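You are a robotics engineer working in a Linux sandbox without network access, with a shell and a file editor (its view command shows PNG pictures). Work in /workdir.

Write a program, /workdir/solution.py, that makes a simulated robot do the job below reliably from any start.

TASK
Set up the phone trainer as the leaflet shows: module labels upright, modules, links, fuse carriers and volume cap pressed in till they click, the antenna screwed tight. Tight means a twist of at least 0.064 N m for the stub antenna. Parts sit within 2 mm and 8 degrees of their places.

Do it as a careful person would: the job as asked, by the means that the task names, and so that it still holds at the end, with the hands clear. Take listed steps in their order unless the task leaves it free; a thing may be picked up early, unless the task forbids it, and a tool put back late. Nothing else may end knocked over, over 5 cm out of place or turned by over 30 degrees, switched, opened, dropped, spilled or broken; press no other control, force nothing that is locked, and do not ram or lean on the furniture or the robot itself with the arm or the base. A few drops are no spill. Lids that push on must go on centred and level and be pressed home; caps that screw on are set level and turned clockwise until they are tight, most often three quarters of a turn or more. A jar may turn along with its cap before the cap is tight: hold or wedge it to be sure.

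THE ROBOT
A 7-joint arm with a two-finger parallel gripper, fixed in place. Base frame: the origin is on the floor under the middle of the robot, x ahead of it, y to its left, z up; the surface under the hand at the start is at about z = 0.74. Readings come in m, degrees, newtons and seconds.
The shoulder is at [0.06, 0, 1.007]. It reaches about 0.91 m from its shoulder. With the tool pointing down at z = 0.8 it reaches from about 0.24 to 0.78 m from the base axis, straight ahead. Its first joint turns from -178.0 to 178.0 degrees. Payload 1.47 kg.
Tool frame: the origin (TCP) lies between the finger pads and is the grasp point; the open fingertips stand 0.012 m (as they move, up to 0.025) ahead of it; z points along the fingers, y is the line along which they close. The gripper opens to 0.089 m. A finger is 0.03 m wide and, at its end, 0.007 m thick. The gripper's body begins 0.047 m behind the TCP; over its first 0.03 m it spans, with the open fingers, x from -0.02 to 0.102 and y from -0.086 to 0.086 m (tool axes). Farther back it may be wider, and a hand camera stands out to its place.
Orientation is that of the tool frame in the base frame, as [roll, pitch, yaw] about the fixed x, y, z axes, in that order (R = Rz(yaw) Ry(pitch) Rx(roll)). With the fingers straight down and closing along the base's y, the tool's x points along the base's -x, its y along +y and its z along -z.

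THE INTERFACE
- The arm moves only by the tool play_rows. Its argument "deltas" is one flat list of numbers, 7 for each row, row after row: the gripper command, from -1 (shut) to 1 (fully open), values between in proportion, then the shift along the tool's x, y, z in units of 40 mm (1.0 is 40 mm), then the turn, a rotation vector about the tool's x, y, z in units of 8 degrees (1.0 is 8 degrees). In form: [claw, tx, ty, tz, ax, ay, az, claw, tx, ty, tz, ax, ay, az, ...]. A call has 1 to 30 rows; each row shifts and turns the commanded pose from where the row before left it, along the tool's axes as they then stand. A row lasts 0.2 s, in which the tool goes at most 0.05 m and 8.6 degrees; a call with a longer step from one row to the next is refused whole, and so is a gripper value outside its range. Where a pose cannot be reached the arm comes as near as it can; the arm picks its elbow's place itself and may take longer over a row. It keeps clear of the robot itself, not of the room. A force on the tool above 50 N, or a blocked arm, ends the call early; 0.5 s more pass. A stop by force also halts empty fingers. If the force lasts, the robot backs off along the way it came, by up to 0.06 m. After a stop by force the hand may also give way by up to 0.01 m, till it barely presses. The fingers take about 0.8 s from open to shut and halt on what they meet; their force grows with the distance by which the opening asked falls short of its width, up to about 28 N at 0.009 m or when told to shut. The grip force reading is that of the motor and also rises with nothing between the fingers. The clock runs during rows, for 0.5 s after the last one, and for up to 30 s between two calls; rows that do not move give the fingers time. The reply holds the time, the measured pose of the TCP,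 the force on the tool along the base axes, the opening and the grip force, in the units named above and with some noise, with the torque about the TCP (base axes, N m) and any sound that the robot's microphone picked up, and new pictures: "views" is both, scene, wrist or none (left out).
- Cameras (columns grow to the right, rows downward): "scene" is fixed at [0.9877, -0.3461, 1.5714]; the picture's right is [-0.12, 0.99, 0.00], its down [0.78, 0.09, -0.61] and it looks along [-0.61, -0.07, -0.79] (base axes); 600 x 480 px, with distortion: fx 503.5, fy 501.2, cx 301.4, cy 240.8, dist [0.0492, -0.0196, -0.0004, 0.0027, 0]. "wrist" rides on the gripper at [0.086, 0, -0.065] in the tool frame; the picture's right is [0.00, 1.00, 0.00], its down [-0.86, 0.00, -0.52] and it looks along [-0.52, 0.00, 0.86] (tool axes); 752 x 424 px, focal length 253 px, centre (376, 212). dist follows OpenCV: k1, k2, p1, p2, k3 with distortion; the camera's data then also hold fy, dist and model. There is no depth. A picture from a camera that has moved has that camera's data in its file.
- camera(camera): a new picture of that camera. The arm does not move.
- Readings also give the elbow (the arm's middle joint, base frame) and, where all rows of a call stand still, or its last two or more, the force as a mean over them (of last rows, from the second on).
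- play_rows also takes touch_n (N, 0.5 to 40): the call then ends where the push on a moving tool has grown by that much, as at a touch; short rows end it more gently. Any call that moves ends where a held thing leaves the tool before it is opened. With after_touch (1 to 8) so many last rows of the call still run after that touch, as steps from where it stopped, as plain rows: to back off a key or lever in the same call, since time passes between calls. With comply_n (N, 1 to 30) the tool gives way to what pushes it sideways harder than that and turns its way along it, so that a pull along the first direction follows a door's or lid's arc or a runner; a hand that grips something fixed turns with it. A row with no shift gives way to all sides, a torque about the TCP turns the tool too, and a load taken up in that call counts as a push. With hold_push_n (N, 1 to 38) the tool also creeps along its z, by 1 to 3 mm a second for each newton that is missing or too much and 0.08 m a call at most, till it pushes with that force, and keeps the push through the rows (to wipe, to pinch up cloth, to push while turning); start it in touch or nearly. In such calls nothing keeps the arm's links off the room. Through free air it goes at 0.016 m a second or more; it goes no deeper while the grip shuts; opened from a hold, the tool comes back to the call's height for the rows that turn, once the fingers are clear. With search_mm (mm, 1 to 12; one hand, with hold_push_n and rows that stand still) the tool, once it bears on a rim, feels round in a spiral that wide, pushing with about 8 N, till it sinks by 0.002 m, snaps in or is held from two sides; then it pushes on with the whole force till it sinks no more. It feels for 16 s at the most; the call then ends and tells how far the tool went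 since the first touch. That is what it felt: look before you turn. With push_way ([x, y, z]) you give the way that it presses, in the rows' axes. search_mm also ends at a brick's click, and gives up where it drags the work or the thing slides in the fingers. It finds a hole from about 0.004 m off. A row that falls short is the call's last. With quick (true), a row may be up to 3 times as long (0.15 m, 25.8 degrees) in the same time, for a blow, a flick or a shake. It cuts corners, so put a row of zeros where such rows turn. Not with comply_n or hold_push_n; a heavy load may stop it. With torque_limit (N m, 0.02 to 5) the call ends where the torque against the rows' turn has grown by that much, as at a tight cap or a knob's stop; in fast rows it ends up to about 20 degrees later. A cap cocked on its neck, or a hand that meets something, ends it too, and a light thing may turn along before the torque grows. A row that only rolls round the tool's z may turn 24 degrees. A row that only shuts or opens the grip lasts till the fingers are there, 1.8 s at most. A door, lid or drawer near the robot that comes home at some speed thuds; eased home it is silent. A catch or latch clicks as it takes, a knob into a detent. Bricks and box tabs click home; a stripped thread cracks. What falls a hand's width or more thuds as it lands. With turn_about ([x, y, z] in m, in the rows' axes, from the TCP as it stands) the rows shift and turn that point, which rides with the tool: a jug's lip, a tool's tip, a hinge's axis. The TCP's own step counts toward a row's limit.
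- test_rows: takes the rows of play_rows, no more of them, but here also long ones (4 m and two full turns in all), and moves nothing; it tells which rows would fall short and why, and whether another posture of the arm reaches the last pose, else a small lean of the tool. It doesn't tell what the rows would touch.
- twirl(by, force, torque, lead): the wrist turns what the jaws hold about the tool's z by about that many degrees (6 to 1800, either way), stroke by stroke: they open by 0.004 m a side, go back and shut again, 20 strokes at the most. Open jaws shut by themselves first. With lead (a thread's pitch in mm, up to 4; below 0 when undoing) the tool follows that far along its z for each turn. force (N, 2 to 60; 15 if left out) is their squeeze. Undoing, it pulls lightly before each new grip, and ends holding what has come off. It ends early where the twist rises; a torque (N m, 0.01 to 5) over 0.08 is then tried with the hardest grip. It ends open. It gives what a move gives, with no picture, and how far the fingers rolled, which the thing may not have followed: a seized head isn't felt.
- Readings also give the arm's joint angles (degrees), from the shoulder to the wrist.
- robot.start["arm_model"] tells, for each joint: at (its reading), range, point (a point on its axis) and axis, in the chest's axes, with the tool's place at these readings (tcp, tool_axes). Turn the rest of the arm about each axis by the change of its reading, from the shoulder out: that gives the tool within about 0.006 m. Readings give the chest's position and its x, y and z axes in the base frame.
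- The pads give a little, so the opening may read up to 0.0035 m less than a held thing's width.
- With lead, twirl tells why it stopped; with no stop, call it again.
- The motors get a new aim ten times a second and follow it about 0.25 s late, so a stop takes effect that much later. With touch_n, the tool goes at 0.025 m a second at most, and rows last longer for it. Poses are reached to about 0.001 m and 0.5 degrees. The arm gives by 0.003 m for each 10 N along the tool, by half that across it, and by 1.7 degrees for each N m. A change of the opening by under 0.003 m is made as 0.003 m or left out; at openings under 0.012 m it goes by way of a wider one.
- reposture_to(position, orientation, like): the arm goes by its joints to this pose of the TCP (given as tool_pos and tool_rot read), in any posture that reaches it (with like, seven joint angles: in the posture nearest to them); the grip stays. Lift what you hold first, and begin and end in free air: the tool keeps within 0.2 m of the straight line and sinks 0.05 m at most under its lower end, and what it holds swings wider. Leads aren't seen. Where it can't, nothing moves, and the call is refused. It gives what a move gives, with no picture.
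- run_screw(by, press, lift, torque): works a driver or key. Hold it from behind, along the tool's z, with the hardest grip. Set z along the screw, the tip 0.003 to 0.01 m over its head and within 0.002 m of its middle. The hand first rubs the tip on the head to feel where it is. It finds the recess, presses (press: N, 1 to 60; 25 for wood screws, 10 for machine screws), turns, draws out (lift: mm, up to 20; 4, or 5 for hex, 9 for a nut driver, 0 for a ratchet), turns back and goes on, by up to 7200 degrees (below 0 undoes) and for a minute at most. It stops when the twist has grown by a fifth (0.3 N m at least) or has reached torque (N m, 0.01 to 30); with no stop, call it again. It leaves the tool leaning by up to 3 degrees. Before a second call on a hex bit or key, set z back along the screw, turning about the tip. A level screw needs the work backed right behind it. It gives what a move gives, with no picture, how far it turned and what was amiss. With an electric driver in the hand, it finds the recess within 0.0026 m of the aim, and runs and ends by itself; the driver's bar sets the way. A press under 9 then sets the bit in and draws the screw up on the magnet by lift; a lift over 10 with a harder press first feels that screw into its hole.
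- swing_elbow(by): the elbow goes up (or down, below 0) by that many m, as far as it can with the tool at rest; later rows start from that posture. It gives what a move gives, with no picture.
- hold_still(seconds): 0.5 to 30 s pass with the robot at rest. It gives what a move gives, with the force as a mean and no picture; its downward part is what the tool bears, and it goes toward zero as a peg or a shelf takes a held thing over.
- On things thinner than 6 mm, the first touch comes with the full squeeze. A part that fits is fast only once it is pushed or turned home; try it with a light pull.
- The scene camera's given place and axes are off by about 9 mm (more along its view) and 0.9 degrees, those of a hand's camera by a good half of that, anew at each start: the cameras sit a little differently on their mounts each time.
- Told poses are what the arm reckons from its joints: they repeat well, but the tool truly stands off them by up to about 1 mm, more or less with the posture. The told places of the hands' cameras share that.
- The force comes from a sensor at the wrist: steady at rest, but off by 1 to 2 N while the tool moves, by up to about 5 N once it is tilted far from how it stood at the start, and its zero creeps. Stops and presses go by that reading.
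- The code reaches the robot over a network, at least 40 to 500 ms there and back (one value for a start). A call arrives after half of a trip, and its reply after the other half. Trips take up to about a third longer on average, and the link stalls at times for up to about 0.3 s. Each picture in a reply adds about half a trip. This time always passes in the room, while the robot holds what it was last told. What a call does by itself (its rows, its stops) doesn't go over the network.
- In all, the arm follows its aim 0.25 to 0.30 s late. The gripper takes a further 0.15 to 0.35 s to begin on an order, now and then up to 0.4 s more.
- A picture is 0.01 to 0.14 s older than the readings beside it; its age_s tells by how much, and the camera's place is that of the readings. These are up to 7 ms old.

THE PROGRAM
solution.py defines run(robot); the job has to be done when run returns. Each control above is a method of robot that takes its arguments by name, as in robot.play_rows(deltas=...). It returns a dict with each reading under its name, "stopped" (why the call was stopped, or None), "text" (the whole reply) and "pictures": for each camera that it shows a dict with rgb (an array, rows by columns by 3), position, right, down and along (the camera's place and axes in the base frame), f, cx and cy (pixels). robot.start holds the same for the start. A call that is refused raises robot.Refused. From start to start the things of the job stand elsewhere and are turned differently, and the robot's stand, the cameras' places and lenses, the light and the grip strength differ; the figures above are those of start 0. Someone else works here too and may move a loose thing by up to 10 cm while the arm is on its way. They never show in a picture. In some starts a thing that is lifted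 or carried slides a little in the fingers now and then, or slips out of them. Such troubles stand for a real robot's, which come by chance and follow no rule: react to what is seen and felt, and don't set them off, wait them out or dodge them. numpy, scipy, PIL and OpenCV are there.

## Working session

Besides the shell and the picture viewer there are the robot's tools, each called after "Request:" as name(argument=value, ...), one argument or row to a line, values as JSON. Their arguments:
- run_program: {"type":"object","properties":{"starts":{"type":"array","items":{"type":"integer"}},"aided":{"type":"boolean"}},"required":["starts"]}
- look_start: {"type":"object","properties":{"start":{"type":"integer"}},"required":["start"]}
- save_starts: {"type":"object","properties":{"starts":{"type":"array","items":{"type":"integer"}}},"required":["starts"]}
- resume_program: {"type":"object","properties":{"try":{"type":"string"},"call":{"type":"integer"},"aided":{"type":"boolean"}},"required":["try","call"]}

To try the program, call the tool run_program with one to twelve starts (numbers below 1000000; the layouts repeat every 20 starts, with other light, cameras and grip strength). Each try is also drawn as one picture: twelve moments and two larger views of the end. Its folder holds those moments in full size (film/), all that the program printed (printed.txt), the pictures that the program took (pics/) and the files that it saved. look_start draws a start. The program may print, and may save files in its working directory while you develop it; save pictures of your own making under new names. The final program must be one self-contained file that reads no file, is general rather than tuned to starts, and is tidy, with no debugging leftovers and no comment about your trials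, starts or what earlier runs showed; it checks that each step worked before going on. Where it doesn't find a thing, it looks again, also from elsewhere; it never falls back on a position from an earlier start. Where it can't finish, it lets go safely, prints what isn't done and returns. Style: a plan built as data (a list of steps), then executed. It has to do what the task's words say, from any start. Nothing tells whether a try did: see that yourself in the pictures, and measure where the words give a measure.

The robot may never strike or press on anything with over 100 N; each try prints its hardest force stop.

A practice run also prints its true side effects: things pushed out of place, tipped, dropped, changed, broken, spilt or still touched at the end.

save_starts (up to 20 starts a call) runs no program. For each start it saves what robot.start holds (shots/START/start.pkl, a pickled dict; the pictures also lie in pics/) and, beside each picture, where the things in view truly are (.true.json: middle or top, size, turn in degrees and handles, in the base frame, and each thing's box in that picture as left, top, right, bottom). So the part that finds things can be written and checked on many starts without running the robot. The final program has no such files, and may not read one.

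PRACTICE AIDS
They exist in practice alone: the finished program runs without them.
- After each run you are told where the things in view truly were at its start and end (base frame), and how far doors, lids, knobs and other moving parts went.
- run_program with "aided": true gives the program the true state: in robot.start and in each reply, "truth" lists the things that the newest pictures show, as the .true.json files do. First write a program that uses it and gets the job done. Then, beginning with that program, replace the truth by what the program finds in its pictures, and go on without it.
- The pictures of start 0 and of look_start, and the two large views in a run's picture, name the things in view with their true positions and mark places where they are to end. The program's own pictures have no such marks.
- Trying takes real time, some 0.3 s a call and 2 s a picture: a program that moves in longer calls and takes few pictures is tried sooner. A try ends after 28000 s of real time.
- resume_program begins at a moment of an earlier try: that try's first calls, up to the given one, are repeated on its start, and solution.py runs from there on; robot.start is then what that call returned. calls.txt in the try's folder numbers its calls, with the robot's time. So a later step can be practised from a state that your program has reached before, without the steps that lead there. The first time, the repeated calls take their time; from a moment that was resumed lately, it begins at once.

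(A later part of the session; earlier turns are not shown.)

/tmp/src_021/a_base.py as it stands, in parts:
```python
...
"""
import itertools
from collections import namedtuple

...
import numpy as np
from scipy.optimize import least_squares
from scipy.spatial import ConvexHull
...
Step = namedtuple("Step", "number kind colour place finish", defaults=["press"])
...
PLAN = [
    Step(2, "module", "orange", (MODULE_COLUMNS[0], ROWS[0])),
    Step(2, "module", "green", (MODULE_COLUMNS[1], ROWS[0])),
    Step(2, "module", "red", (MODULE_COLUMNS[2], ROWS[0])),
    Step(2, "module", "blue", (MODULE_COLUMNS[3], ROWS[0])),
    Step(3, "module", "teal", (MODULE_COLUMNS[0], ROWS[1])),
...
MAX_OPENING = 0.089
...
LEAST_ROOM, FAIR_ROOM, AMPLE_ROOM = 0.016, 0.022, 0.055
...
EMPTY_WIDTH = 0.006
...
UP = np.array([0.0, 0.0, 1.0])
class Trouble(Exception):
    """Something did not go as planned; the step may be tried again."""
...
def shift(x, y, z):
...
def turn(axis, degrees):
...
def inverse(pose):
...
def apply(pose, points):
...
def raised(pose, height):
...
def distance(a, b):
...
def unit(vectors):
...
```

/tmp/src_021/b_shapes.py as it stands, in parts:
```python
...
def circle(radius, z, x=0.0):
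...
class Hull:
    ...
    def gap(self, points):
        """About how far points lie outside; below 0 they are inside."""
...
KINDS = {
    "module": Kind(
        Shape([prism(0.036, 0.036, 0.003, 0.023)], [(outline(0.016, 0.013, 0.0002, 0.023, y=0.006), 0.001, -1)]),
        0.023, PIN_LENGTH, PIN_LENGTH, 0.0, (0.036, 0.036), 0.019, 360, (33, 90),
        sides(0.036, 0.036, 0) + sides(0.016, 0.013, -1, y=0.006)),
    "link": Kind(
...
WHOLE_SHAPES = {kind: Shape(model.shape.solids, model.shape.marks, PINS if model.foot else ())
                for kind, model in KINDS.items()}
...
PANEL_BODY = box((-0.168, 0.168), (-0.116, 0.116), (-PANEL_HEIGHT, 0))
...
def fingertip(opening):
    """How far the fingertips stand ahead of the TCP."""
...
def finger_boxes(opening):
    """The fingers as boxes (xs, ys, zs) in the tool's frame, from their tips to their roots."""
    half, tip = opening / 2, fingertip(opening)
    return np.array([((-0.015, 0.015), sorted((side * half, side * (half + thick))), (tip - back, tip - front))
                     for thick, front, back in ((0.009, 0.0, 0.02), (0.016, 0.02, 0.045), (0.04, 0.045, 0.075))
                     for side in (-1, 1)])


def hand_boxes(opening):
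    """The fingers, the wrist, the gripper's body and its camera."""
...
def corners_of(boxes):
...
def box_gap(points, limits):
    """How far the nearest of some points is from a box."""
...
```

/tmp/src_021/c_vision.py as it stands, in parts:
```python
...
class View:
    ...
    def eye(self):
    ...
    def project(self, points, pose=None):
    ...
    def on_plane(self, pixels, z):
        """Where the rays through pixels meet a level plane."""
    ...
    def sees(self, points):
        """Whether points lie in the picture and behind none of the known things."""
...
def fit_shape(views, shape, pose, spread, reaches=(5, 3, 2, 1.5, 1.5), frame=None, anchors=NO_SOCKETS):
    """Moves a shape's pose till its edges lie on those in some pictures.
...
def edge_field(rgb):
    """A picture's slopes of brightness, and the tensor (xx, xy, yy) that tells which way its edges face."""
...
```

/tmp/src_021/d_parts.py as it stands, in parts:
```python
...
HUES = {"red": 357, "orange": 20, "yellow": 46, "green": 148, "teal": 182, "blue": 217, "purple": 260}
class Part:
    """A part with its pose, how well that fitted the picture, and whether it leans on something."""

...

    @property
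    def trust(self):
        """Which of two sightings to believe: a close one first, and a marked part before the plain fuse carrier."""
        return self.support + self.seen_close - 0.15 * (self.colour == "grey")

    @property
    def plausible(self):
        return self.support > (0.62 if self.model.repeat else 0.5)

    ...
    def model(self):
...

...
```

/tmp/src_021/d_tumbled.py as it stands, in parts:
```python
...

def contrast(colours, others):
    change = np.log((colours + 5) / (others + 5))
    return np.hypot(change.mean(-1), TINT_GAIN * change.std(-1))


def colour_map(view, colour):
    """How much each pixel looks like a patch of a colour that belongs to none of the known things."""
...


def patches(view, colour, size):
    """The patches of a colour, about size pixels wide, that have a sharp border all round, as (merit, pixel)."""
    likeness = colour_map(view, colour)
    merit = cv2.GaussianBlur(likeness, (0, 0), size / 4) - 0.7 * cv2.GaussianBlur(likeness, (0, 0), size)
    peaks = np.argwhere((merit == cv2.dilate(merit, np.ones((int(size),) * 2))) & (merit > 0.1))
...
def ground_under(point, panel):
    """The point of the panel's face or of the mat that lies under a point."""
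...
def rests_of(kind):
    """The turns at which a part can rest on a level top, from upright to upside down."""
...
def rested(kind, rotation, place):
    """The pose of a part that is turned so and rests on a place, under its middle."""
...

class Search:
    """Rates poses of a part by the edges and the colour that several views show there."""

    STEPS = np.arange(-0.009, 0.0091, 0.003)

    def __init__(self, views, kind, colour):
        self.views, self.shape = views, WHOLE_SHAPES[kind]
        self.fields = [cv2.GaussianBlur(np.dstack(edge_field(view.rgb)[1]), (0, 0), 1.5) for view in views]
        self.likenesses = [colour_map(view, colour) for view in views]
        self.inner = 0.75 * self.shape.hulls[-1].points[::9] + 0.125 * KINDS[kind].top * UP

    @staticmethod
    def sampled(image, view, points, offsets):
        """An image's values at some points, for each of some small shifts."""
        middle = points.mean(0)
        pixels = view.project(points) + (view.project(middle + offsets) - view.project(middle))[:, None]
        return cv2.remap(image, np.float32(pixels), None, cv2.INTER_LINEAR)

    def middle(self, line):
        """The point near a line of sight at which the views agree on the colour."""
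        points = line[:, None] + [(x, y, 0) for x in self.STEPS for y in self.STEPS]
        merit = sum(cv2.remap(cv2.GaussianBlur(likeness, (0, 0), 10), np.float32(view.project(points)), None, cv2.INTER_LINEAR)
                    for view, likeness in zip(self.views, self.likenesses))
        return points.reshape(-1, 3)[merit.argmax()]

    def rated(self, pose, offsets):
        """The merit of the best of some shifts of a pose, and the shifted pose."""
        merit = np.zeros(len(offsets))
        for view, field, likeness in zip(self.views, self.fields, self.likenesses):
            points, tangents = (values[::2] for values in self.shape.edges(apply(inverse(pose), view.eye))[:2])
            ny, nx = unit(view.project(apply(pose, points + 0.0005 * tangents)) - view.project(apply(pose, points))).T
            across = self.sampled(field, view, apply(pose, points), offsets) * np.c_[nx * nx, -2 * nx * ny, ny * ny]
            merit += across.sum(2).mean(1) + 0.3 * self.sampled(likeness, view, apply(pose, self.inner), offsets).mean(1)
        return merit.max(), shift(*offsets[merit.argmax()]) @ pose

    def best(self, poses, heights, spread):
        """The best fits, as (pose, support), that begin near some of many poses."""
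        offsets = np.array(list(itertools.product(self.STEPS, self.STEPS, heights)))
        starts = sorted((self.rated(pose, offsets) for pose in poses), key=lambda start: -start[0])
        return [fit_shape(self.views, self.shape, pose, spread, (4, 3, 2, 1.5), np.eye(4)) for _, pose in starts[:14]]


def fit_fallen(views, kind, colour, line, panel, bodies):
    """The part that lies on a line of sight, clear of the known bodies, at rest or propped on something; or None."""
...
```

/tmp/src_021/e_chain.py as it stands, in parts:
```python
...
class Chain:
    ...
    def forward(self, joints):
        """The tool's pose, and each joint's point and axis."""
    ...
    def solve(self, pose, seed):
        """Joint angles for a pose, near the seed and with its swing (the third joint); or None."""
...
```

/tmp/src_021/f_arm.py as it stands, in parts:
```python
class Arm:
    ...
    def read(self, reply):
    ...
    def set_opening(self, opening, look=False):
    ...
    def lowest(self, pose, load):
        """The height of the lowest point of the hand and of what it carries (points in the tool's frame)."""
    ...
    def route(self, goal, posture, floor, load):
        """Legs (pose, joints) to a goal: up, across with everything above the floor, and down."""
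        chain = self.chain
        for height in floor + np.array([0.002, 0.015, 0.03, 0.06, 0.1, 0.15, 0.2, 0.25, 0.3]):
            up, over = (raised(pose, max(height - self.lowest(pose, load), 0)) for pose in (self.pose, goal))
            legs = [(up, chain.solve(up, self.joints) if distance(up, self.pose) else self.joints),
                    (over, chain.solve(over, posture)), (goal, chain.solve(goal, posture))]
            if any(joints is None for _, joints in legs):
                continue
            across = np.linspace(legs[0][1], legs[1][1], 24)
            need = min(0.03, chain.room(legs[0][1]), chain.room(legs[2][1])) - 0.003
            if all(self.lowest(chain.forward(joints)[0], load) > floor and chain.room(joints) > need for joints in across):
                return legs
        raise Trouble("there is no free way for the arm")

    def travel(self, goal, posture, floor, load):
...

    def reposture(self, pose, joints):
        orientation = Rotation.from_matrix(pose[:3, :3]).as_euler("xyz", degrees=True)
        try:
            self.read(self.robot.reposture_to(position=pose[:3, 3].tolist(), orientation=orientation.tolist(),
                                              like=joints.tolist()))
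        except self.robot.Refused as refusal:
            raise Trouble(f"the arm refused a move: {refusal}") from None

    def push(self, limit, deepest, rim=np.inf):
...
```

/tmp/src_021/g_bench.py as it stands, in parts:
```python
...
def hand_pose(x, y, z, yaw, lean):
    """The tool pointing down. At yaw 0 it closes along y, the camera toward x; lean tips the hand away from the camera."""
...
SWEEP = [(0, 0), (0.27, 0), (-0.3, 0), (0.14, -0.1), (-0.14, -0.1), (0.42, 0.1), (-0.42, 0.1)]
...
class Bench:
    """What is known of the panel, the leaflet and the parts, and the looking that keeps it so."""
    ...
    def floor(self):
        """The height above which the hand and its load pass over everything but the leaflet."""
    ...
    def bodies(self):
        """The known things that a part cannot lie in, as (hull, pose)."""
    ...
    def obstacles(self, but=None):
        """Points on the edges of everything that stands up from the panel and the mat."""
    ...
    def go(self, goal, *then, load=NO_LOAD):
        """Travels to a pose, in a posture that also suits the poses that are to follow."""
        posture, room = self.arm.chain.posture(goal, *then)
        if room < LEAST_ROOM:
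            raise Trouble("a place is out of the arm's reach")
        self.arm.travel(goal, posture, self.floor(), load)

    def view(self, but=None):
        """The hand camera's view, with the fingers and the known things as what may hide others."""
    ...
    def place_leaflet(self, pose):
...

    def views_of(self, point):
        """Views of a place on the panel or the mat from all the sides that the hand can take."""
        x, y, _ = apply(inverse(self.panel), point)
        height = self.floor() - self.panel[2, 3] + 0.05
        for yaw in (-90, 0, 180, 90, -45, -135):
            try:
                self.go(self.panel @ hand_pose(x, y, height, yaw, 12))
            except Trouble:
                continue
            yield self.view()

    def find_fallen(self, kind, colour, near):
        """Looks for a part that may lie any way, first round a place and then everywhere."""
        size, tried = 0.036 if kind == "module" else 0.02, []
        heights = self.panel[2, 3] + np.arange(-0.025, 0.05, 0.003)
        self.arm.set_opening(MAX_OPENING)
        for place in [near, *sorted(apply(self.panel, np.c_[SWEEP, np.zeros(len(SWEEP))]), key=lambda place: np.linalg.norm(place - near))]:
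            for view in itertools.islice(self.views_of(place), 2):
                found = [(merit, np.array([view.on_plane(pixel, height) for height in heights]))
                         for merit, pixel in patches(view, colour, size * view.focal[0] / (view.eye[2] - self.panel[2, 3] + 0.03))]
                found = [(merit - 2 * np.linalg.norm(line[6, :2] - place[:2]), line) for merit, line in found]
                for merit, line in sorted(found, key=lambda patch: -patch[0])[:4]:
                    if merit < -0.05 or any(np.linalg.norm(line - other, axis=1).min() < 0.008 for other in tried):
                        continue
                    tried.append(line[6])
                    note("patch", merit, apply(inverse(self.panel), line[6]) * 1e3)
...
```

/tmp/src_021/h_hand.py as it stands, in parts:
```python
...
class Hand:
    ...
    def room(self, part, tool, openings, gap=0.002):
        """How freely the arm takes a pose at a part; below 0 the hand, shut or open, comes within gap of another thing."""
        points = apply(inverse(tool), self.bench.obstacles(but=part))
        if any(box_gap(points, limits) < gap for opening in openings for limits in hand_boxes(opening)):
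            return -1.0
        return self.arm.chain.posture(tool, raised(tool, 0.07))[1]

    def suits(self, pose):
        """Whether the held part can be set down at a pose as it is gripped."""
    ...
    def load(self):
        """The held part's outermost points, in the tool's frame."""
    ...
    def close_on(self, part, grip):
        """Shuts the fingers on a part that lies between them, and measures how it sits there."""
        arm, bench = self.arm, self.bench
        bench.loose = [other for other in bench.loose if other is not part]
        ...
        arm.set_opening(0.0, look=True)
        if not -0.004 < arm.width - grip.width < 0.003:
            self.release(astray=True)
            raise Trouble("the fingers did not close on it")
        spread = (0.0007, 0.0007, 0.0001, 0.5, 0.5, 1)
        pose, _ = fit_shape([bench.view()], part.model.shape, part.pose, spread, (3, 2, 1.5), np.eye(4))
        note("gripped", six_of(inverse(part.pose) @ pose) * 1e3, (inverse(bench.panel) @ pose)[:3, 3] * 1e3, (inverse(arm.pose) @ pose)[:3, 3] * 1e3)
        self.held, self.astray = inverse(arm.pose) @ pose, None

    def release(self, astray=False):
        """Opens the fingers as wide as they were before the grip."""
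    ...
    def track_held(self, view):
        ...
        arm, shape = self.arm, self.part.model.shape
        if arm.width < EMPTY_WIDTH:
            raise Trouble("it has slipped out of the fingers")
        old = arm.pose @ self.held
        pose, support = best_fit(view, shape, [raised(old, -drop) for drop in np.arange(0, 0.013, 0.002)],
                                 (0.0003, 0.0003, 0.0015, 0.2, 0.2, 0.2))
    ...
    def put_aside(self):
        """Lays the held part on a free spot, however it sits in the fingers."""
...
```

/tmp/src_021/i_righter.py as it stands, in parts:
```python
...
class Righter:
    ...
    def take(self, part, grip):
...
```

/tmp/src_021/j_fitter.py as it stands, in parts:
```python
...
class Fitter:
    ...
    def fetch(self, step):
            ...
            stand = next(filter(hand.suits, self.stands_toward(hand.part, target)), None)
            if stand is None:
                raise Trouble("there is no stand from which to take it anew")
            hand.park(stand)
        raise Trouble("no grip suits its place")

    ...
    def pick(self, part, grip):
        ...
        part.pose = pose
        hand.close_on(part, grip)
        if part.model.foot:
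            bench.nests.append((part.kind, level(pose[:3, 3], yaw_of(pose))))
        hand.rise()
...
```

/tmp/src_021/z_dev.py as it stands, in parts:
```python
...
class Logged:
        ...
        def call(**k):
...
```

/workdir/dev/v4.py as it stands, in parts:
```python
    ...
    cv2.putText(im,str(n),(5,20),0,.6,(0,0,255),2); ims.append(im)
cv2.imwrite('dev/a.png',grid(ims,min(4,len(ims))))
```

```bash
cd /workdir && python - <<'E'
import re
def sub(f,a,b):
    s=open(f).read(); assert s.count(a)==1,(f,a,s.count(a)); open(f,'w').write(s.replace(a,b))
sub('src/b_shapes.py','''    """The fingers as boxes (xs, ys, zs) in the tool's frame, from their tips to their roots."""
    half, tip = opening / 2, fingertip(opening)
    return np.array([((-0.015, 0.015), sorted((side * half, side * (half + thick))), (tip - back, tip - front))
                     for thick, front, back in ((0.009, 0.0, 0.02), (0.016, 0.02, 0.045), (0.04, 0.045, 0.075))
                     for side in (-1, 1)])
''','''    """The fingers' blades, ribs and roots as boxes (xs, ys, zs) in the tool's frame."""
    half, tip = opening / 2, fingertip(opening)
    pieces = ((0.015, 0.009, 0.0, 0.045), (0.007, 0.0155, 0.005, 0.045), (0.015, 0.04, 0.043, 0.075))
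    return np.array([((-wide, wide), sorted((side * half, side * (half + thick))), (tip - back, tip - front))
                     for wide, thick, front, back in pieces for side in (-1, 1)])
''')
sub('src/f_arm.py','''        chain = self.chain
        for height in floor + np.array([0.002, 0.015, 0.03, 0.06, 0.1, 0.15, 0.2, 0.25, 0.3]):
            up, over = (raised(pose, max(height - self.lowest(pose, load), 0)) for pose in (self.pose, goal))
            legs = [(up, chain.solve(up, self.joints) if distance(up, self.pose) else self.joints),
                    (over, chain.solve(over, posture)), (goal, chain.solve(goal, posture))]
            if any(joints is None for _, joints in legs):
                continue
            across = np.linspace(legs[0][1], legs[1][1], 24)
            need = min(0.03, chain.room(legs[0][1]), chain.room(legs[2][1])) - 0.003
            if all(self.lowest(chain.forward(joints)[0], load) > floor and chain.room(joints) > need for joints in across):
                return legs
        raise Trouble("there is no free way for the arm")
''','''        chain, ends = self.chain, [(self.pose, self.joints), (goal, posture)]
        need = min(0.03, chain.room(self.joints), chain.room(posture)) - 0.003

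        def lifted(pose, joints, height):
            higher = raised(pose, height - self.lowest(pose, load))
            solved = chain.solve(higher, joints) if higher[2, 3] > pose[2, 3] else None
            return (pose, joints) if solved is None else (higher, solved)

        def free(start, end):
            return all(self.lowest(chain.forward(joints)[0], load) > floor and chain.room(joints) > need
                       for joints in np.linspace(start, end, 24))

        for arch in (0, 15, 30, 45):
            up, over = ends
            for height in floor + np.array([0.002, 0.015, 0.03, 0.06, 0.1, 0.15, 0.2, 0.25, 0.3]):
                up, over = lifted(*up, height), lifted(*over, height)
                top = (up[1] + over[1]) / 2 - arch * np.eye(7)[1]
                if free(up[1], top) and free(top, over[1]):
                    return [up, *[(chain.forward(top)[0], top)] * bool(arch), over, ends[1]]
        raise Trouble("there is no free way for the arm")
''')
sub('src/f_arm.py','''    def reposture(self, pose, joints):
        orientation = Rotation.from_matrix(pose[:3, :3]).as_euler("xyz", degrees=True)
        try:
            self.read(self.robot.reposture_to(position=pose[:3, 3].tolist(), orientation=orientation.tolist(),
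                                              like=joints.tolist()))
        except self.robot.Refused as refusal:
            raise Trouble(f"the arm refused a move: {refusal}") from None
''','''    def reposture(self, pose, joints, splits=3):
        """Goes to a pose by the joints; a way that is refused as a whole is gone in halves."""
        orientation = Rotation.from_matrix(pose[:3, :3]).as_euler("xyz", degrees=True)
        try:
            self.read(self.robot.reposture_to(position=pose[:3, 3].tolist(), orientation=orientation.tolist(),
                                              like=joints.tolist()))
        except self.robot.Refused as refusal:
            note("refused", splits, self.joints, joints)
            if not splits:
                raise Trouble(f"the arm refused a move: {refusal}") from None
            middle = (self.joints + joints) / 2
            self.reposture(self.chain.forward(middle)[0], middle, splits - 1)
            if not self.stopped:
                self.reposture(pose, joints, splits - 1)
''')
sub('src/f_arm.py','''"""Legs (pose, joints) to a goal: up, across with everything above the floor, and down."""''','''"""Legs (pose, joints) to a goal: up, across above the floor (if need be in an arch), and down."""''')
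sub('src/g_bench.py','''        posture, room = self.arm.chain.posture(goal, *then)
        if room < LEAST_ROOM:
            raise Trouble("a place is out of the arm's reach")
''','''        chain = self.arm.chain
        posture, room = chain.posture(*then, goal)
        if room < LEAST_ROOM:
            raise Trouble("a place is out of the arm's reach")
        posture = chain.solve(goal, posture)
''')
E
grep -n "go(" src/*.py
```

```text
src/g_bench.py:73:    def go(self, goal, *then, load=NO_LOAD):
src/g_bench.py:104:            self.go(self.panel @ look)
src/g_bench.py:139:            self.go(self.panel @ look, load=load)
src/g_bench.py:177:                self.go(self.panel @ look)
src/g_bench.py:196:                self.go(self.panel @ hand_pose(x, y, height, yaw, 12))
src/h_hand.py:40:        self.bench.go(raised(tool, height), tool, load=self.load())
src/j_fitter.py:213:        self.bench.go(raised(tool, 0.03), tool)
```

```bash
cd /workdir && python - <<'E'
import re
def sub(f,a,b):
    s=open(f).read(); assert s.count(a)==1,(f,a,s.count(a)); open(f,'w').write(s.replace(a,b))
sub('src/h_hand.py','''        points = apply(inverse(tool), self.bench.obstacles(but=part))
        if any(box_gap(points, limits) < gap for opening in openings for limits in hand_boxes(opening)):
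            return -1.0
''','''        points = apply(inverse(tool), self.bench.obstacles(but=part))
        boxes = np.vstack([hand_boxes(opening) for opening in openings])
        over_panel = PANEL_BODY.gap(apply(inverse(self.bench.panel) @ tool, corners_of(boxes))).min()
        if over_panel < 0.0005 or any(box_gap(points, limits) < gap for limits in boxes):
            return -1.0
''')
sub('src/h_hand.py','''        """Shuts the fingers on a part that lies between them, and measures how it sits there."""
''','''        """Shuts the fingers on a part and measures how it sits there; False if it is not as wide as the grip has it."""
''')
sub('src/h_hand.py','''        if not -0.004 < arm.width - grip.width < 0.003:
            self.release(astray=True)
            raise Trouble("the fingers did not close on it")
''','''        if arm.width < EMPTY_WIDTH:
            self.release(astray=True)
            raise Trouble("the fingers closed on nothing")
''')
sub('src/h_hand.py','''        self.held, self.astray = inverse(arm.pose) @ pose, None
''','''        self.held, self.astray = inverse(arm.pose) @ pose, None
        return -0.004 < arm.width - grip.width < 0.003
''')
sub('src/j_fitter.py','''        hand.close_on(part, grip)
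        if part.model.foot:
''','''        if not hand.close_on(part, grip):
            hand.release(astray=True)
            raise Trouble("it does not stand squarely in the fingers")
        if part.model.foot:
''')
sub('src/j_fitter.py','''            if stand is None:
                raise Trouble("there is no stand from which to take it anew")
''','''            if stand is None:
                hand.put_aside()
                raise Trouble("there is no stand from which to take it anew")
''')
sub('src/d_tumbled.py','''        offsets = np.array(list(itertools.product(self.STEPS, self.STEPS, heights)))
        starts = sorted((self.rated(pose, offsets) for pose in poses), key=lambda start: -start[0])
        return [fit_shape(self.views, self.shape, pose, spread, (4, 3, 2, 1.5), np.eye(4)) for _, pose in starts[:14]]
''','''        for steps, count in ((self.wide_steps, 50), (self.STEPS / 2, 14)):
            offsets = np.array(list(itertools.product(steps, steps, heights)))
            starts = sorted((self.rated(pose, offsets) for pose in poses), key=lambda start: -start[0])
            poses = [pose for _, pose in starts[:count]]
        return [fit_shape(self.views, self.shape, pose, spread, (4, 3, 2, 1.5), np.eye(4)) for pose in poses]
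''')
sub('src/d_tumbled.py','''        self.views, self.shape = views, WHOLE_SHAPES[kind]
''','''        self.views, self.shape = views, WHOLE_SHAPES[kind]
        reach = max(*KINDS[kind].sides, KINDS[kind].top) / 2 + 0.003
        self.wide_steps = np.linspace(-reach, reach, 2 * round(reach / 0.003) + 1)
''')
E
cat > dev/t40.py <<'E'
# refit all fallen-part searches of a run: t40.py folder step [max]
exec(open('/workdir/dev/load.py').read())
import re
folder='runs/'+sys.argv[1]; R=load_run(folder); st=pickle.load(open(folder+'/states.pkl','rb')); keys=list(st)
class Rb: start=pickle.load(open('/workdir/shots/12/start.pkl','rb'))
def bench_for(n):
    k=max(j for j,c in enumerate(keys) if c<n); d=st[keys[k]]; b=Bench(Rb)
    b.mount,b.white,b.panel,b.leaflet,b.nests=d['mount'],d['white'],d['panel'],d['leaflet'],list(d['nests'])
    b.mounted={Step(*q):v for q,v in d['mounted'].items()}; b.loose=[Part(*p[:4]) for p in d['loose']]; b.place_leaflet(b.leaflet)
    s=PLAN[k]; p=min([p for p in b.loose if (p.kind,p.colour)==(s.kind,s.colour)],key=lambda p:distance(p.pose,b.panel)); b.loose.remove(p)
    if p.model.foot: b.nests.append((p.kind,p.pose))
    return b,s
def view_at(b,n):
    b.arm.picture=R[n]['pictures']['wrist']; b.arm.pose=tool_of(R[n]); b.arm.width=R[n]['grip_width']; return b.view()
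def cases():
    n=0
    for l in open(folder+'/notes.txt'):
        if l.startswith('#'): n=int(l.split()[0][1:]); continue
        v=[float(x) for x in re.findall(r'-?\d+\.?\d*(?:e-?\d+)?',l)]
        if '. patch' in l: p=(n,v)
        if '. fallen' in l: yield p[0],n,p[1],v
if __name__=='__main__':
    lo,hi=int(sys.argv[2]),int(sys.argv[3]); VERB=False
    for a,z,pv,fv in cases():
        if not lo<=z<=hi: continue
        b,s=bench_for(z); views=[view_at(b,n) for n in range(a+1,z+1) if R[n]['pictures']]
        heights=b.panel[2,3]+np.arange(-0.025,0.05,0.003); v0=view_at(b,max(n for n in range(a-30,a+1) if R[n]['pictures']))
        p0=apply(b.panel,np.array(pv[1:4])/1e3); line=np.array([v0.on_plane(v0.project(p0),h) for h in heights])
        t=time.time(); part=fit_fallen(views,s.kind,s.colour,line,b.panel,b.bodies())
        print(z,s.colour,s.kind[:4],np.round(pv[1:3]),'was',np.round(fv[:2],2),'now',part and (round(part.support,2),part.propped,((inverse(b.panel)@part.pose)[:3,3]*1e3).round(),part.pose[2,:3].round(2)),'%.0fs'%(time.time()-t),flush=True)
E
python dev/t40.py 021_start14 1560 1567; python dev/t40.py 021_start14 570 600;  python dev/t40.py 021_start14 1530 1540
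```

```text
1566 white modu [428.  63.] was [0.32 0.33] now (np.float64(0.81), False, array([409.,  62., -19.]), array([-0.  ,  0.54,  0.84])) 17s
571 white modu [ 69. 110.] was [0.26 0.39] now None 16s
577 white modu [181. 117.] was [0.32 0.34] now None 17s
583 white modu [154.   9.] was [0.3  0.38] now None 16s
589 white modu [106.   8.] was [0.33 0.46] now None 16s
597 white modu [152.  26.] was [0.31 0.39] now None 15s
1531 white modu [180. 116.] was [0.32 0.32] now None 17s
1537 white modu [107.   7.] was [0.74 0.23] now None 17s
```

```bash
cd /workdir && cat > dev/t41.py <<'E'
# likeness maps: t41.py folder call...
import sys; sys.argv_=sys.argv[2:]
exec(open('/workdir/dev/t40.py').read().split("if __name__")[0])
ims=[]
for n in map(int,sys.argv[2:]):
    while not R[n]['pictures']: n+=1
    b,s=bench_for(n); v=view_at(b,n); size=(0.036 if s.kind=='module' else .02)*v.focal[0]/(v.eye[2]-b.panel[2,3]+.03)
    P=sorted(patches(v,s.colour,size),key=lambda p:-p[0])[:5]; L=colour_map(v,s.colour)
    im=np.clip(v.rgb[:,:,::-1],0,255).astype('u1').copy(); lm=cv2.cvtColor((L*255).astype('u1'),cv2.COLOR_GRAY2BGR)
    for m,p in P:
        for i in (im,lm): cv2.circle(i,tuple(map(int,p)),4,(0,0,255),-1); cv2.putText(i,'%.2f'%m,(int(p[0])+5,int(p[1])),0,.5,(0,0,255),1)
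    ims+=[im[40:380,150:600],lm[40:380,150:600]]
cv2.imwrite('dev/a.png',grid(ims,4 if len(ims)>2 else 2))
E
python dev/t41.py 021_start14 564 590 1558 1562; awk '/^#/{n=substr($1,2)+0} /=====|DROP|found/{if(n>2715&&n<3000)print n,$0}' runs/021_start14/notes.txt | cut -c1-110
```

```text
2718    . ===== 2718 (6, 'fuse carrier', 'grey', (-0.126, -0.064), 'press')
2728    . DROP 2 [-128.24  -63.09  105.81]
2788    . found 0.5548001237572637 False [-41.57  28.     5.79] [-0. -1. -0.]
2859    . found 0.569616563493369 False [-41.79  30.36   5.84] [ 0.  1. -0.]
2988    . found 0.6696154877395063 False [-126.27  -45.33    6.21] [-0.  1.  0.]
```

View /workdir/dev/a.png

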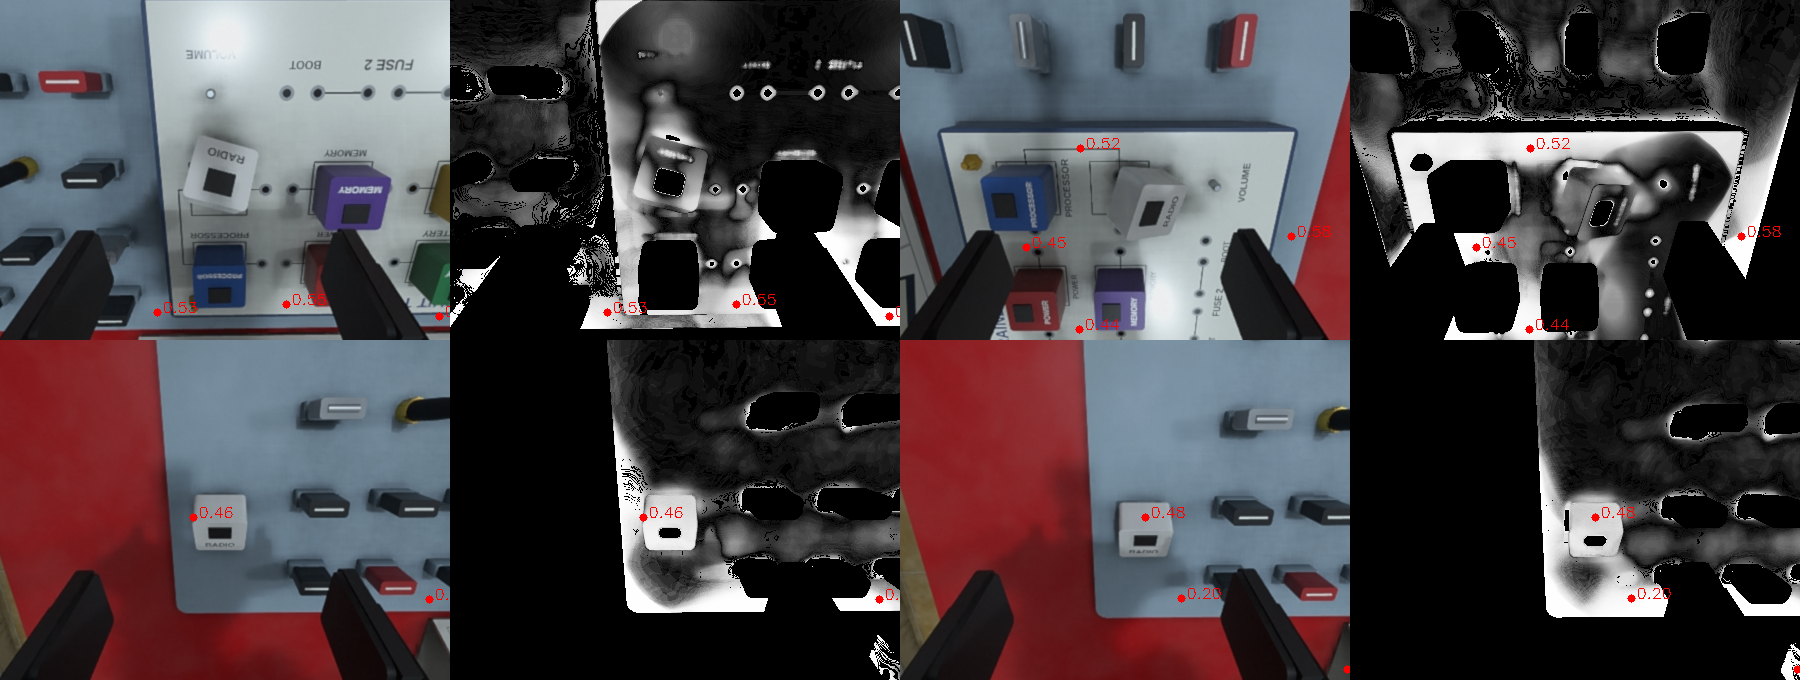

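```bash
cd /workdir && python - <<'E'
import re
def sub(f,a,b):
    s=open(f).read(); assert s.count(a)==1,(f,a,s.count(a)); open(f,'w').write(s.replace(a,b))
s=open('src/d_tumbled.py').read()
a=s.index('def colour_map'); b=s.index('def patches')
s=s[:a]+'''def silhouette(view, bodies):
    """The pixels that some bodies (hull, pose) cover, with a narrow border."""
    mask = np.zeros(view.rgb.shape[:2], np.uint8)
    for hull, pose in bodies:
        cv2.fillConvexPoly(mask, cv2.convexHull(np.int32(view.project(apply(pose, hull.points)).clip(-9999, 9999))), 1)
    return cv2.dilate(mask, np.ones((5, 5))) > 0


def colour_map(view, colour):
    """How much each pixel looks like a patch of a colour that belongs to none of the known things."""
    levels = np.clip(view.rgb * 160 / view.white, 0, 255).astype(np.uint8)
    panel = silhouette(view, [body for body in view.blockers if body[0] is PANEL_BODY])
    known = silhouette(view, [body for body in view.blockers if body[0] is not PANEL_BODY])
    near, backdrop = np.float32(cv2.medianBlur(levels, 7)), np.float32(levels)
    for region, open_part in ((panel, binary_erosion(panel, iterations=12)), (~panel, ~panel)):
        nearest = distance_transform_edt(~open_part | known, return_distances=False, return_indices=True)
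        backdrop[region] = cv2.medianBlur(levels[tuple(nearest)], 121)[region]
    hue, tint, bright = cv2.split(cv2.cvtColor(near, cv2.COLOR_RGB2HSV))
    bright = bright / (backdrop.mean(2) + 1)
    if colour in HUES:
        fitting = (np.abs((hue - HUES[colour] + 180) % 360 - 180) < 20) & (tint > 0.28)
    else:
        fitting = {"black": (bright < 0.55) & (tint < 0.3), "grey": (bright > 0.42) & (tint < 0.16),
                   "white": np.where(bright > 0.6, tint < 0.16, (bright < 0.35) & (tint < 0.3))}[colour]
    return np.float32((fitting & ~known) * np.tanh(contrast(near, backdrop) / 0.3))


'''+s[b:]
open('src/d_tumbled.py','w').write(s)
sub('src/a_base.py','from scipy.optimize','from scipy.ndimage import binary_erosion, distance_transform_edt\nfrom scipy.optimize')
E
python dev/t41.py 021_start14 564 590 1558 2738
```

```text
(no output)
```

View /workdir/dev/a.png

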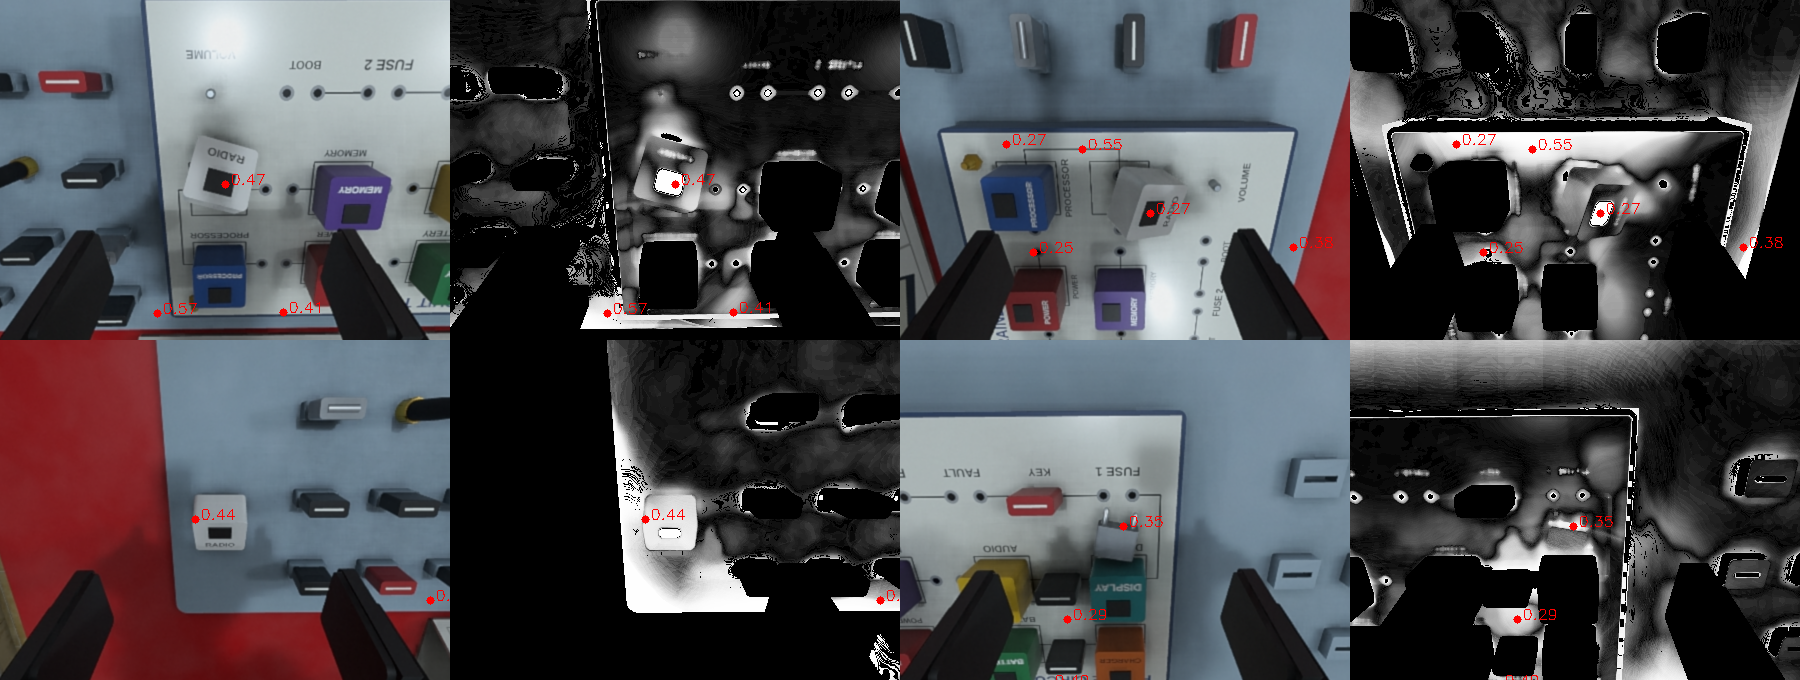

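```bash
cd /workdir && python - <<'E'
import re
def sub(f,a,b):
    s=open(f).read(); assert s.count(a)==1,(f,a,s.count(a)); open(f,'w').write(s.replace(a,b))
sub('src/d_tumbled.py','''    for region, open_part in ((panel, binary_erosion(panel, iterations=12)), (~panel, ~panel)):
        nearest = distance_transform_edt(~open_part | known, return_distances=False, return_indices=True)
        backdrop[region] = cv2.medianBlur(levels[tuple(nearest)], 121)[region]
''','''    for region in (panel, ~panel):
        bare = region & ~known
        if bare.any():
            middle = bare & (np.hypot(*(np.indices(bare.shape).T - view.centre[::-1]).T) < 110)
            usual = np.uint8(np.median(levels[middle if middle.sum() > 1000 else bare], 0))
            backdrop[region] = cv2.medianBlur(np.where(bare[..., None], levels, usual), 121)[region]
''')
sub('src/a_base.py','from scipy.ndimage import binary_erosion, distance_transform_edt\n','')
s=open('src/g_bench.py').read()
a=s.index('    def views_of')
s=s[:a]+'''    def views_of(self, point):
        """Views of a place on the panel or the mat, from three of the sides that the hand can take."""
        x, y, _ = apply(inverse(self.panel), point)
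        height, views = self.floor() - self.panel[2, 3] + 0.05, []
        for yaw in (-90, 0, 180, 90, -45, -135):
            if len(views) < 3:
                with contextlib.suppress(Trouble):
                    self.go(self.panel @ hand_pose(x, y, height, yaw, 12))
                    views.append(self.view())
        return views

    def find_fallen(self, kind, colour, near):
        """Looks for a part that may lie any way, first round a place and then everywhere."""
        sweep = apply(self.panel, np.c_[SWEEP, np.zeros(len(SWEEP))])
        self.arm.set_opening(MAX_OPENING)
        for place in [near, *sorted(sweep, key=lambda place: np.linalg.norm(place - near))]:
            search = Search(self.views_of(place), kind, colour, self.panel, self.bodies())
            for part in search.round(place, thorough=place is near)[:2]:
                if np.linalg.norm((part.middle - place)[:2]) > 0.03 or part.certainty < SURE:
                    part = Search(self.views_of(part.middle), kind, colour, self.panel, self.bodies()).at(part.middle)
                if part and part.certainty > LIKELY:
                    note("found", part.support, part.propped, (inverse(self.panel) @ part.pose)[:3, 3] * 1e3, part.pose[2, :3])
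                    return part
        raise Trouble("it is not to be found")
'''
open('src/g_bench.py','w').write(s)
sub('src/a_base.py','import itertools\n','import contextlib\nimport itertools\n')
sub('src/d_parts.py','''    @property
    def plausible(self):''','''    @property
    def certainty(self):
        """A propped pose is free to fit any edges, so its support counts for less."""
        return self.support - 0.08 * self.propped

    @property
    def plausible(self):''')
s=open('src/d_tumbled.py').read()
a=s.index('class Search')
s=s[:a]+'''class Search:
    """Looks for a fallen part by the edges and the colour that several views show, clear of the known bodies."""

    NEAR = np.arange(-0.0045, 0.0046, 0.0015)

    def __init__(self, views, kind, colour, panel, bodies):
        self.views, self.kind, self.colour, self.panel, self.bodies = views, kind, colour, panel, bodies
        self.model, self.shape = KINDS[kind], WHOLE_SHAPES[kind]
        self.reach = max(*self.model.sides, self.model.top) / 2 + 0.003
        self.inner = 0.75 * self.shape.hulls[-1].points[::9] + 0.125 * self.model.top * UP
        self.fields = [cv2.GaussianBlur(np.dstack(edge_field(view.rgb)[1]), (0, 0), 1.5) for view in views]
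        self.likenesses = [colour_map(view, colour) for view in views]

    def round(self, place, thorough):
        """The fits round a place, the best first: at the patches of colour and, if thorough, all about it."""
        middles, tried, parts = self.patch_middles(place)[:5], [], []
        if thorough:
            steps = sorted(itertools.product((-1, 0, 1), repeat=2), key=np.linalg.norm)
            middles += [ground_under(place + 1.7 * self.reach * np.r_[step, 0], self.panel) + 0.012 * UP for step in steps]
        for middle in middles:
            if all(np.abs(middle - other).max() > 0.6 * self.reach for other in tried):
                tried.append(middle)
                parts += filter(None, [self.at(middle)])
            if parts and parts[-1].certainty > SURE:
                break
        return sorted(parts, key=lambda part: -part.certainty)

    def patch_middles(self, place):
        """The points at which the views agree on a patch of the part's colour, the likeliest first."""
        width, found = 0.036 if self.kind == "module" else 0.02, []
        blurred = [cv2.GaussianBlur(likeness, (0, 0), 10) for likeness in self.likenesses]
        for view, likeness in zip(self.views, self.likenesses):
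            for merit, pixel in patches(view, likeness, width * view.focal[0] / (view.eye[2] - self.panel[2, 3] + 0.03)):
                line = [view.on_plane(pixel, self.panel[2, 3] + height) for height in np.arange(-0.025, 0.05, 0.003)]
                line = np.array([point for point in line if point[2] > ground_under(point, self.panel)[2] + 0.004])
                shares = np.mean([cv2.remap(image, np.float32(other.project(line[None])), None, cv2.INTER_LINEAR)[0]
                                  for other, image in zip(self.views, blurred)], 0)
                middle = line[shares.argmax()]
                found.append((merit + shares.max() - 4 * np.linalg.norm((middle - place)[:2]), middle))
        return [middle for merit, middle in sorted(found, key=lambda patch: -patch[0]) if merit > 0]

    def at(self, middle):
        """The best fit near a point, at rest or propped on something; or None."""
        model, yaws = self.model, [turn("z", yaw) for yaw in range(0, 360, 15)]
        if sum(view.sees(middle[None])[0] for view in self.views) < 2:
            return None
        ground = ground_under(middle, self.panel)
        resting = [rested(self.kind, yaw @ rest, ground) for rest in rests_of(self.kind) for yaw in yaws]
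        askew = [shift(*middle) @ yaw @ turn("x", tilt) @ turn("z", roll) @ shift(0, 0, -model.top / 2)
                 for yaw in yaws for tilt in range(0, 181, 30) for roll in range(0, (tilt % 180 and model.repeat) or 1, 45)]
        parts = self.fits(resting, (0,), (0.004, 0.004, 0.0005, 0.3, 0.3, 10), propped=False)
        parts += self.fits(askew, (-0.006, 0, 0.006), (0.004, 0.004, 0.004, 10, 10, 10), propped=True)
        note("fallen", *(max(p.support for p in parts if p.propped == k) for k in (0, 1)), apply(inverse(self.panel), middle) * 1e3)
        return max(filter(self.possible, parts), key=lambda part: part.certainty, default=None)

    def possible(self, part):
        inner = apply(part.pose, self.inner)
        return (part.certainty > 0.45 and sum(view.sees(part.middle[None])[0] for view in self.views) > 1
                and all(hull.gap(apply(inverse(pose), inner)).min() > -0.001 for hull, pose in self.bodies))

    def fits(self, poses, heights, spread, propped):
        """The parts that result from fitting the most promising of many poses."""
        for steps, count in ((np.linspace(-self.reach, self.reach, 15), 50), (self.NEAR, 14)):
            offsets = np.array(list(itertools.product(steps, steps, heights)))
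            starts = sorted((self.rated(pose, offsets) for pose in poses), key=lambda start: -start[0])
            poses = [pose for _, pose in starts[:count]]
        fits = (fit_shape(self.views, self.shape, pose, spread, (4, 3, 2, 1.5), np.eye(4)) for pose in poses)
        return [Part(self.kind, self.colour, *fit, propped) for fit in fits]

    def rated(self, pose, offsets):
        """The merit of the best of some shifts of a pose, and the shifted pose."""
        merit, middle = np.zeros(len(offsets)), pose[:3, 3]
        for view, field, likeness in zip(self.views, self.fields, self.likenesses):
            points, tangents = (values[::2] for values in self.shape.edges(apply(inverse(pose), view.eye))[:2])
            pixels, inner = view.project(apply(pose, points)), view.project(apply(pose, self.inner))
            ny, nx = unit(view.project(apply(pose, points + 0.0005 * tangents)) - pixels).T
            moves = (view.project(middle + offsets) - view.project(middle))[:, None]
            edges, colours = (cv2.remap(image, np.float32(spots + moves), None, cv2.INTER_LINEAR)
                              for image, spots in ((field, pixels), (likeness, inner)))
            merit += (edges * np.c_[nx * nx, -2 * nx * ny, ny * ny]).sum(2).mean(1) + 0.3 * colours.mean(1)
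        return merit.max(), shift(*offsets[merit.argmax()]) @ pose
'''
s=s.replace('''def patches(view, colour, size):
    """The patches of a colour, about size pixels wide, that have a sharp border all round, as (merit, pixel)."""
    likeness = colour_map(view, colour)
''','''def patches(view, likeness, size):
    """The patches in a colour map that are about size pixels wide and have a sharp border, as (merit, pixel)."""
''')
s=s.replace('''
def contrast(''','''
LIKELY, SURE = 0.58, 0.7


def contrast(''',1)
open('src/d_tumbled.py','w').write(s)
E
cat > dev/t42.py <<'E'
# t42.py folder lo hi : for searches whose views were centred near a found part, run Search.round from an offset place
exec(open('/workdir/dev/t40.py').read().split("if __name__")[0])
lo,hi=int(sys.argv[2]),int(sys.argv[3]); rng=np.random.default_rng(0); VERB=len(sys.argv)>4; last=None
for a,z,pv,fv in cases():
    if not lo<=z<=hi or (max(fv[0],fv[1]-.08)<.6 and not VERB): continue
    if last is not None and np.linalg.norm(last-pv[1:3])<8: continue
    last=np.array(pv[1:3])
    b,s=bench_for(z); views=[view_at(b,n) for n in range(a+1,z+1) if R[n]['pictures']]
    place=apply(b.panel,np.r_[np.array(pv[1:3])/1e3+rng.normal(0,.015,2)*(not VERB),.07]); t=time.time()
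    P=Search(views,s.kind,s.colour,b.panel,b.bodies()).round(place,True)
    print(z,s.colour[:3],s.kind[:4],np.round(pv[1:3]),'was',np.round(fv[:2],2),'now',*['%.2f%s %s %s;'%(p.support,'p'*p.propped,apply(inverse(b.panel),p.middle*1)*1e3//1,p.pose[2,:3].round(1)) for p in P[:2]],'%.0fs'%(time.time()-t),flush=True)
E
(timeout 550 python dev/t42.py 021_start14 0 2990 > /tmp/o1 2>&1 &  timeout 550 python dev/t42.py 021_start12 0 6000 > /tmp/o2 2>&1; wait); cut -c1-150 /tmp/o1 /tmp/o2
```

```text
37 ora modu [-167.   72.] was [0.8 0.8] now 0.80 [-160.   59.   17.] [ 1.  0. -0.]; 16s
163 red modu [82. 73.] was [0.78 0.79] now 0.78 [82. 61. 17.] [-1. -0.  0.]; 15s
203 red modu [410.  95.] was [0.76 0.76] now 0.76 [411.  94. -12.] [ 1. -0. -0.]; 15s
271 blu modu [-273.   82.] was [0.94 0.42] now 0.93 [-273.   89.   -7.] [-0. -0.  1.]; 15s
312 tea modu [-198.  -16.] was [0.85 0.85] now 0.85 [-202.  -14.  -18.] [-0.  0. -1.]; 15s
333 tea modu [410.  71.] was [0.84 0.84] now 0.79 [408.  68. -12.] [-1.  0.  0.]; 10s
460 pur modu [-358.   93.] was [0.43 0.77] now 0.76p [-372.   94.   -2.] [ 1.  -0.   0.2]; 0.64p [-370.   94.   -3.] [ 1.  -0.   0.1]; 151s
480 pur modu [408.  71.] was [0.76 0.75] now 0.77 [408.  69. -12.] [ 1. -0. -0.]; 10s
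1537 whi modu [107.   7.] was [0.74 0.23] now 0.74 [125. -17.  20.] [-0.   0.5  0.8]; 15s
2210 bla link [170.  86.] was [0.68 0.74] now 0.65 [154.  77.  14.] [-1.  0. -0.]; 63s
2230 bla link [402. 118.] was [0.79 0.8 ] now 0.79 [400. 130. -24.] [ 0.  1. -0.]; 7s
2291 bla link [92. 99.] was [0.73 0.73] now 0.75 [87. 90.  5.] [ 0. -1.  0.]; 7s
2311 bla link [403.  97.] was [0.4  0.86] now 0.86p [411.  99. -13.] [ 0.5 -0.6 -0.6]; 7s
2324 bla link [414.  97.] was [0.42 0.83] now 0.83p [411.  99. -13.] [ 0.5 -0.6 -0.6]; 7s
2354 bla link [415. 117.] was [0.86 0.85] now 0.86 [415. 128. -24.] [-0.  1. -0.]; 7s
2374 bla link [422.  99.] was [0.88 0.87] now 0.88 [423. 106. -19.] [ 0. -0. -1.]; 7s
2418 bla link [410.  98.] was [0.7  0.69] now 0.67 [409.  99. -24.] [0. 1. 0.]; 0.67 [409.  99. -24.] [-0. -1.  0.]; 48s
2480 bla link [-81.   6.] was [0.63 0.91] now 0.91p [-85.   0.  12.] [0. 0. 1.]; 7s
2514 bla link [198.  26.] was [0.54 0.76] now 0.76p [205.  33. -17.] [ 0.6  0.8 -0. ]; 0.76p [205.  33. -17.] [ 0.6  0.8 -0. ]; 78s
67 gre modu [-193.   56.] was [0.92 0.92] now 0.92 [-203.   59.  -10.] [-0.   0.5  0.8]; 16s
83 gre modu [-212.   56.] was [0.91 0.53] now 0.91 [-203.   59.   -9.] [0.  0.5 0.8]; 16s
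215 red modu [102.  84.] was [0.79 0.79] now 0.79 [90. 70. 18.] [-1. -0. -0.]; 16s
244 red modu [410.  97.] was [0.89 0.88] now 0.89 [411.  96. -11.] [ 1. -0. -0.]; 15s
274 red modu [409.  58.] was [0.84 0.84] now 0.84 [410.  55. -11.] [-1. -0.  0.]; 15s
292 red modu [410.  69.] was [0.79 0.8 ] now 0.85 [410.  69. -12.] [-1. -0. -0.]; 10s
393 tea modu [-342.    6.] was [0.37 0.92] now 0.92p [-337.    3.    5.] [0. 0. 1.]; 17s
469 yel modu [-36.   6.] was [0.87 0.88] now 0.87 [-31.   3.  23.] [-0. -0.  1.]; 16s
537 pur modu [-333.   90.] was [0.45 0.95] now 0.95p [-342.   88.   -2.] [0.3 0.  1. ]; 10s
2849 bla link [182.  31.] was [0.8  0.83] now 0.80 [187.  31. -19.] [-0.  0. -1.]; 8s
2862 bla link [218. 112.] was [0.92 0.92] now 0.92 [217. 115.  -7.] [ 0. -0.  1.]; 8s
2915 bla link [74. 35.] was [0.69 0.66] now 0.71 [71. 29.  6.] [ 0. -1. -0.]; 8s
3026 bla link [186.  36.] was [0.79 0.84] now 0.79 [186.  31. -18.] [ 0. -0. -1.]; 8s
3250 red link [ -5. -53.] was [0.82 0.81] now 0.82 [-17. -65.  13.] [ 1.  0. -0.]; 7s
3321 red link [ 75. -95.] was [0.84 0.85] now 0.84 [  75. -100.    6.] [ 0. -1.  0.]; 7s
3341 red link [410.  64.] was [0.87 0.86] now 0.86 [409.  69. -24.] [ 0.  1. -0.]; 7s
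3431 red link [409.  51.] was [0.87 0.87] now 0.87 [410.  54. -23.] [-0. -1.  0.]; 7s
3451 red link [408.  64.] was [0.83 0.81] now 0.82 [408.  70. -24.] [ 0.  1. -0.]; 7s
3540 red link [410.  52.] was [0.93 0.95] now 0.93 [410.  55. -23.] [ 0. -1. -0.]; 7s
3560 red link [409.  64.] was [0.76 0.75] now 0.74 [409.  69. -23.] [-0. -1. -0.]; 8s
3609 red link [410.  52.] was [0.8  0.81] now 0.79 [411.  55. -23.] [0. 1. 0.]; 8s
3629 red link [409.  64.] was [0.82 0.81] now 0.82 [409.  69. -24.] [-0.  1. -0.]; 8s
3816 gre fuse [332.  36.] was [0.43 0.73] now 79s
3876 gre fuse [-192.   61.] was [0.34 0.82] now 0.65p [-127.   89.   16.] [-0.   1.  -0.1]; 0.54 [-201.   44.  -19.] [-0. -0. -1.]; 74s
3896 gre fuse [402.  70.] was [0.9  0.33] now 0.91 [408.  56. -23.] [ 0. -1. -0.]; 12s
3998 gre fuse [147.  85.] was [0.35 0.75] now 0.78 [186.  32. -18.] [-0.  0. -1.]; 6s
4058 gre fuse [71. 46.] was [0.68 0.7 ] now 0.55 [45. 32.  5.] [ 0.  1. -0.]; 52s
4084 gre fuse [69. 38.] was [0.71 0.7 ] now 0.55 [43. 32.  6.] [0. 1. 0.]; 0.55 [45. 32.  6.] [-0.  1.  0.]; 46s
4161 bla volu [131. -66.] was [0.95 0.96] now 0.94 [130. -64.   7.] [ 0. -0. -1.]; 3s
4183 bla volu [405.  69.] was [0.46 0.87] now 0.91p [405.  68.  -7.] [-0.   1.   0.1]; 2s
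4885 bla volu [415.  79.] was [0.92 0.92] now 0.92 [415.  84. -23.] [-0.  0. -1.]; 3s
4909 bla volu [377.  75.] was [0.83 0.76] now 0.83 [376.  75. -19.] [-1.  0. -0.]; 3s
4929 bla volu [413.  78.] was [0.91 0.91] now 0.91 [413.  83. -23.] [-0. -0. -1.]; 3s
4949 bla volu [402.  75.] was [0.88 0.87] now 0.89 [400.  80. -23.] [-0.  0. -1.]; 3s
4999 bla ante [110. 110.] was [0.85 0.86] now 0.85 [108. 102.   6.] [-1.   0.  -0.1]; 0.50 [86. 47.  6.] [ 0.  -1.  -0.1]; 7s
```

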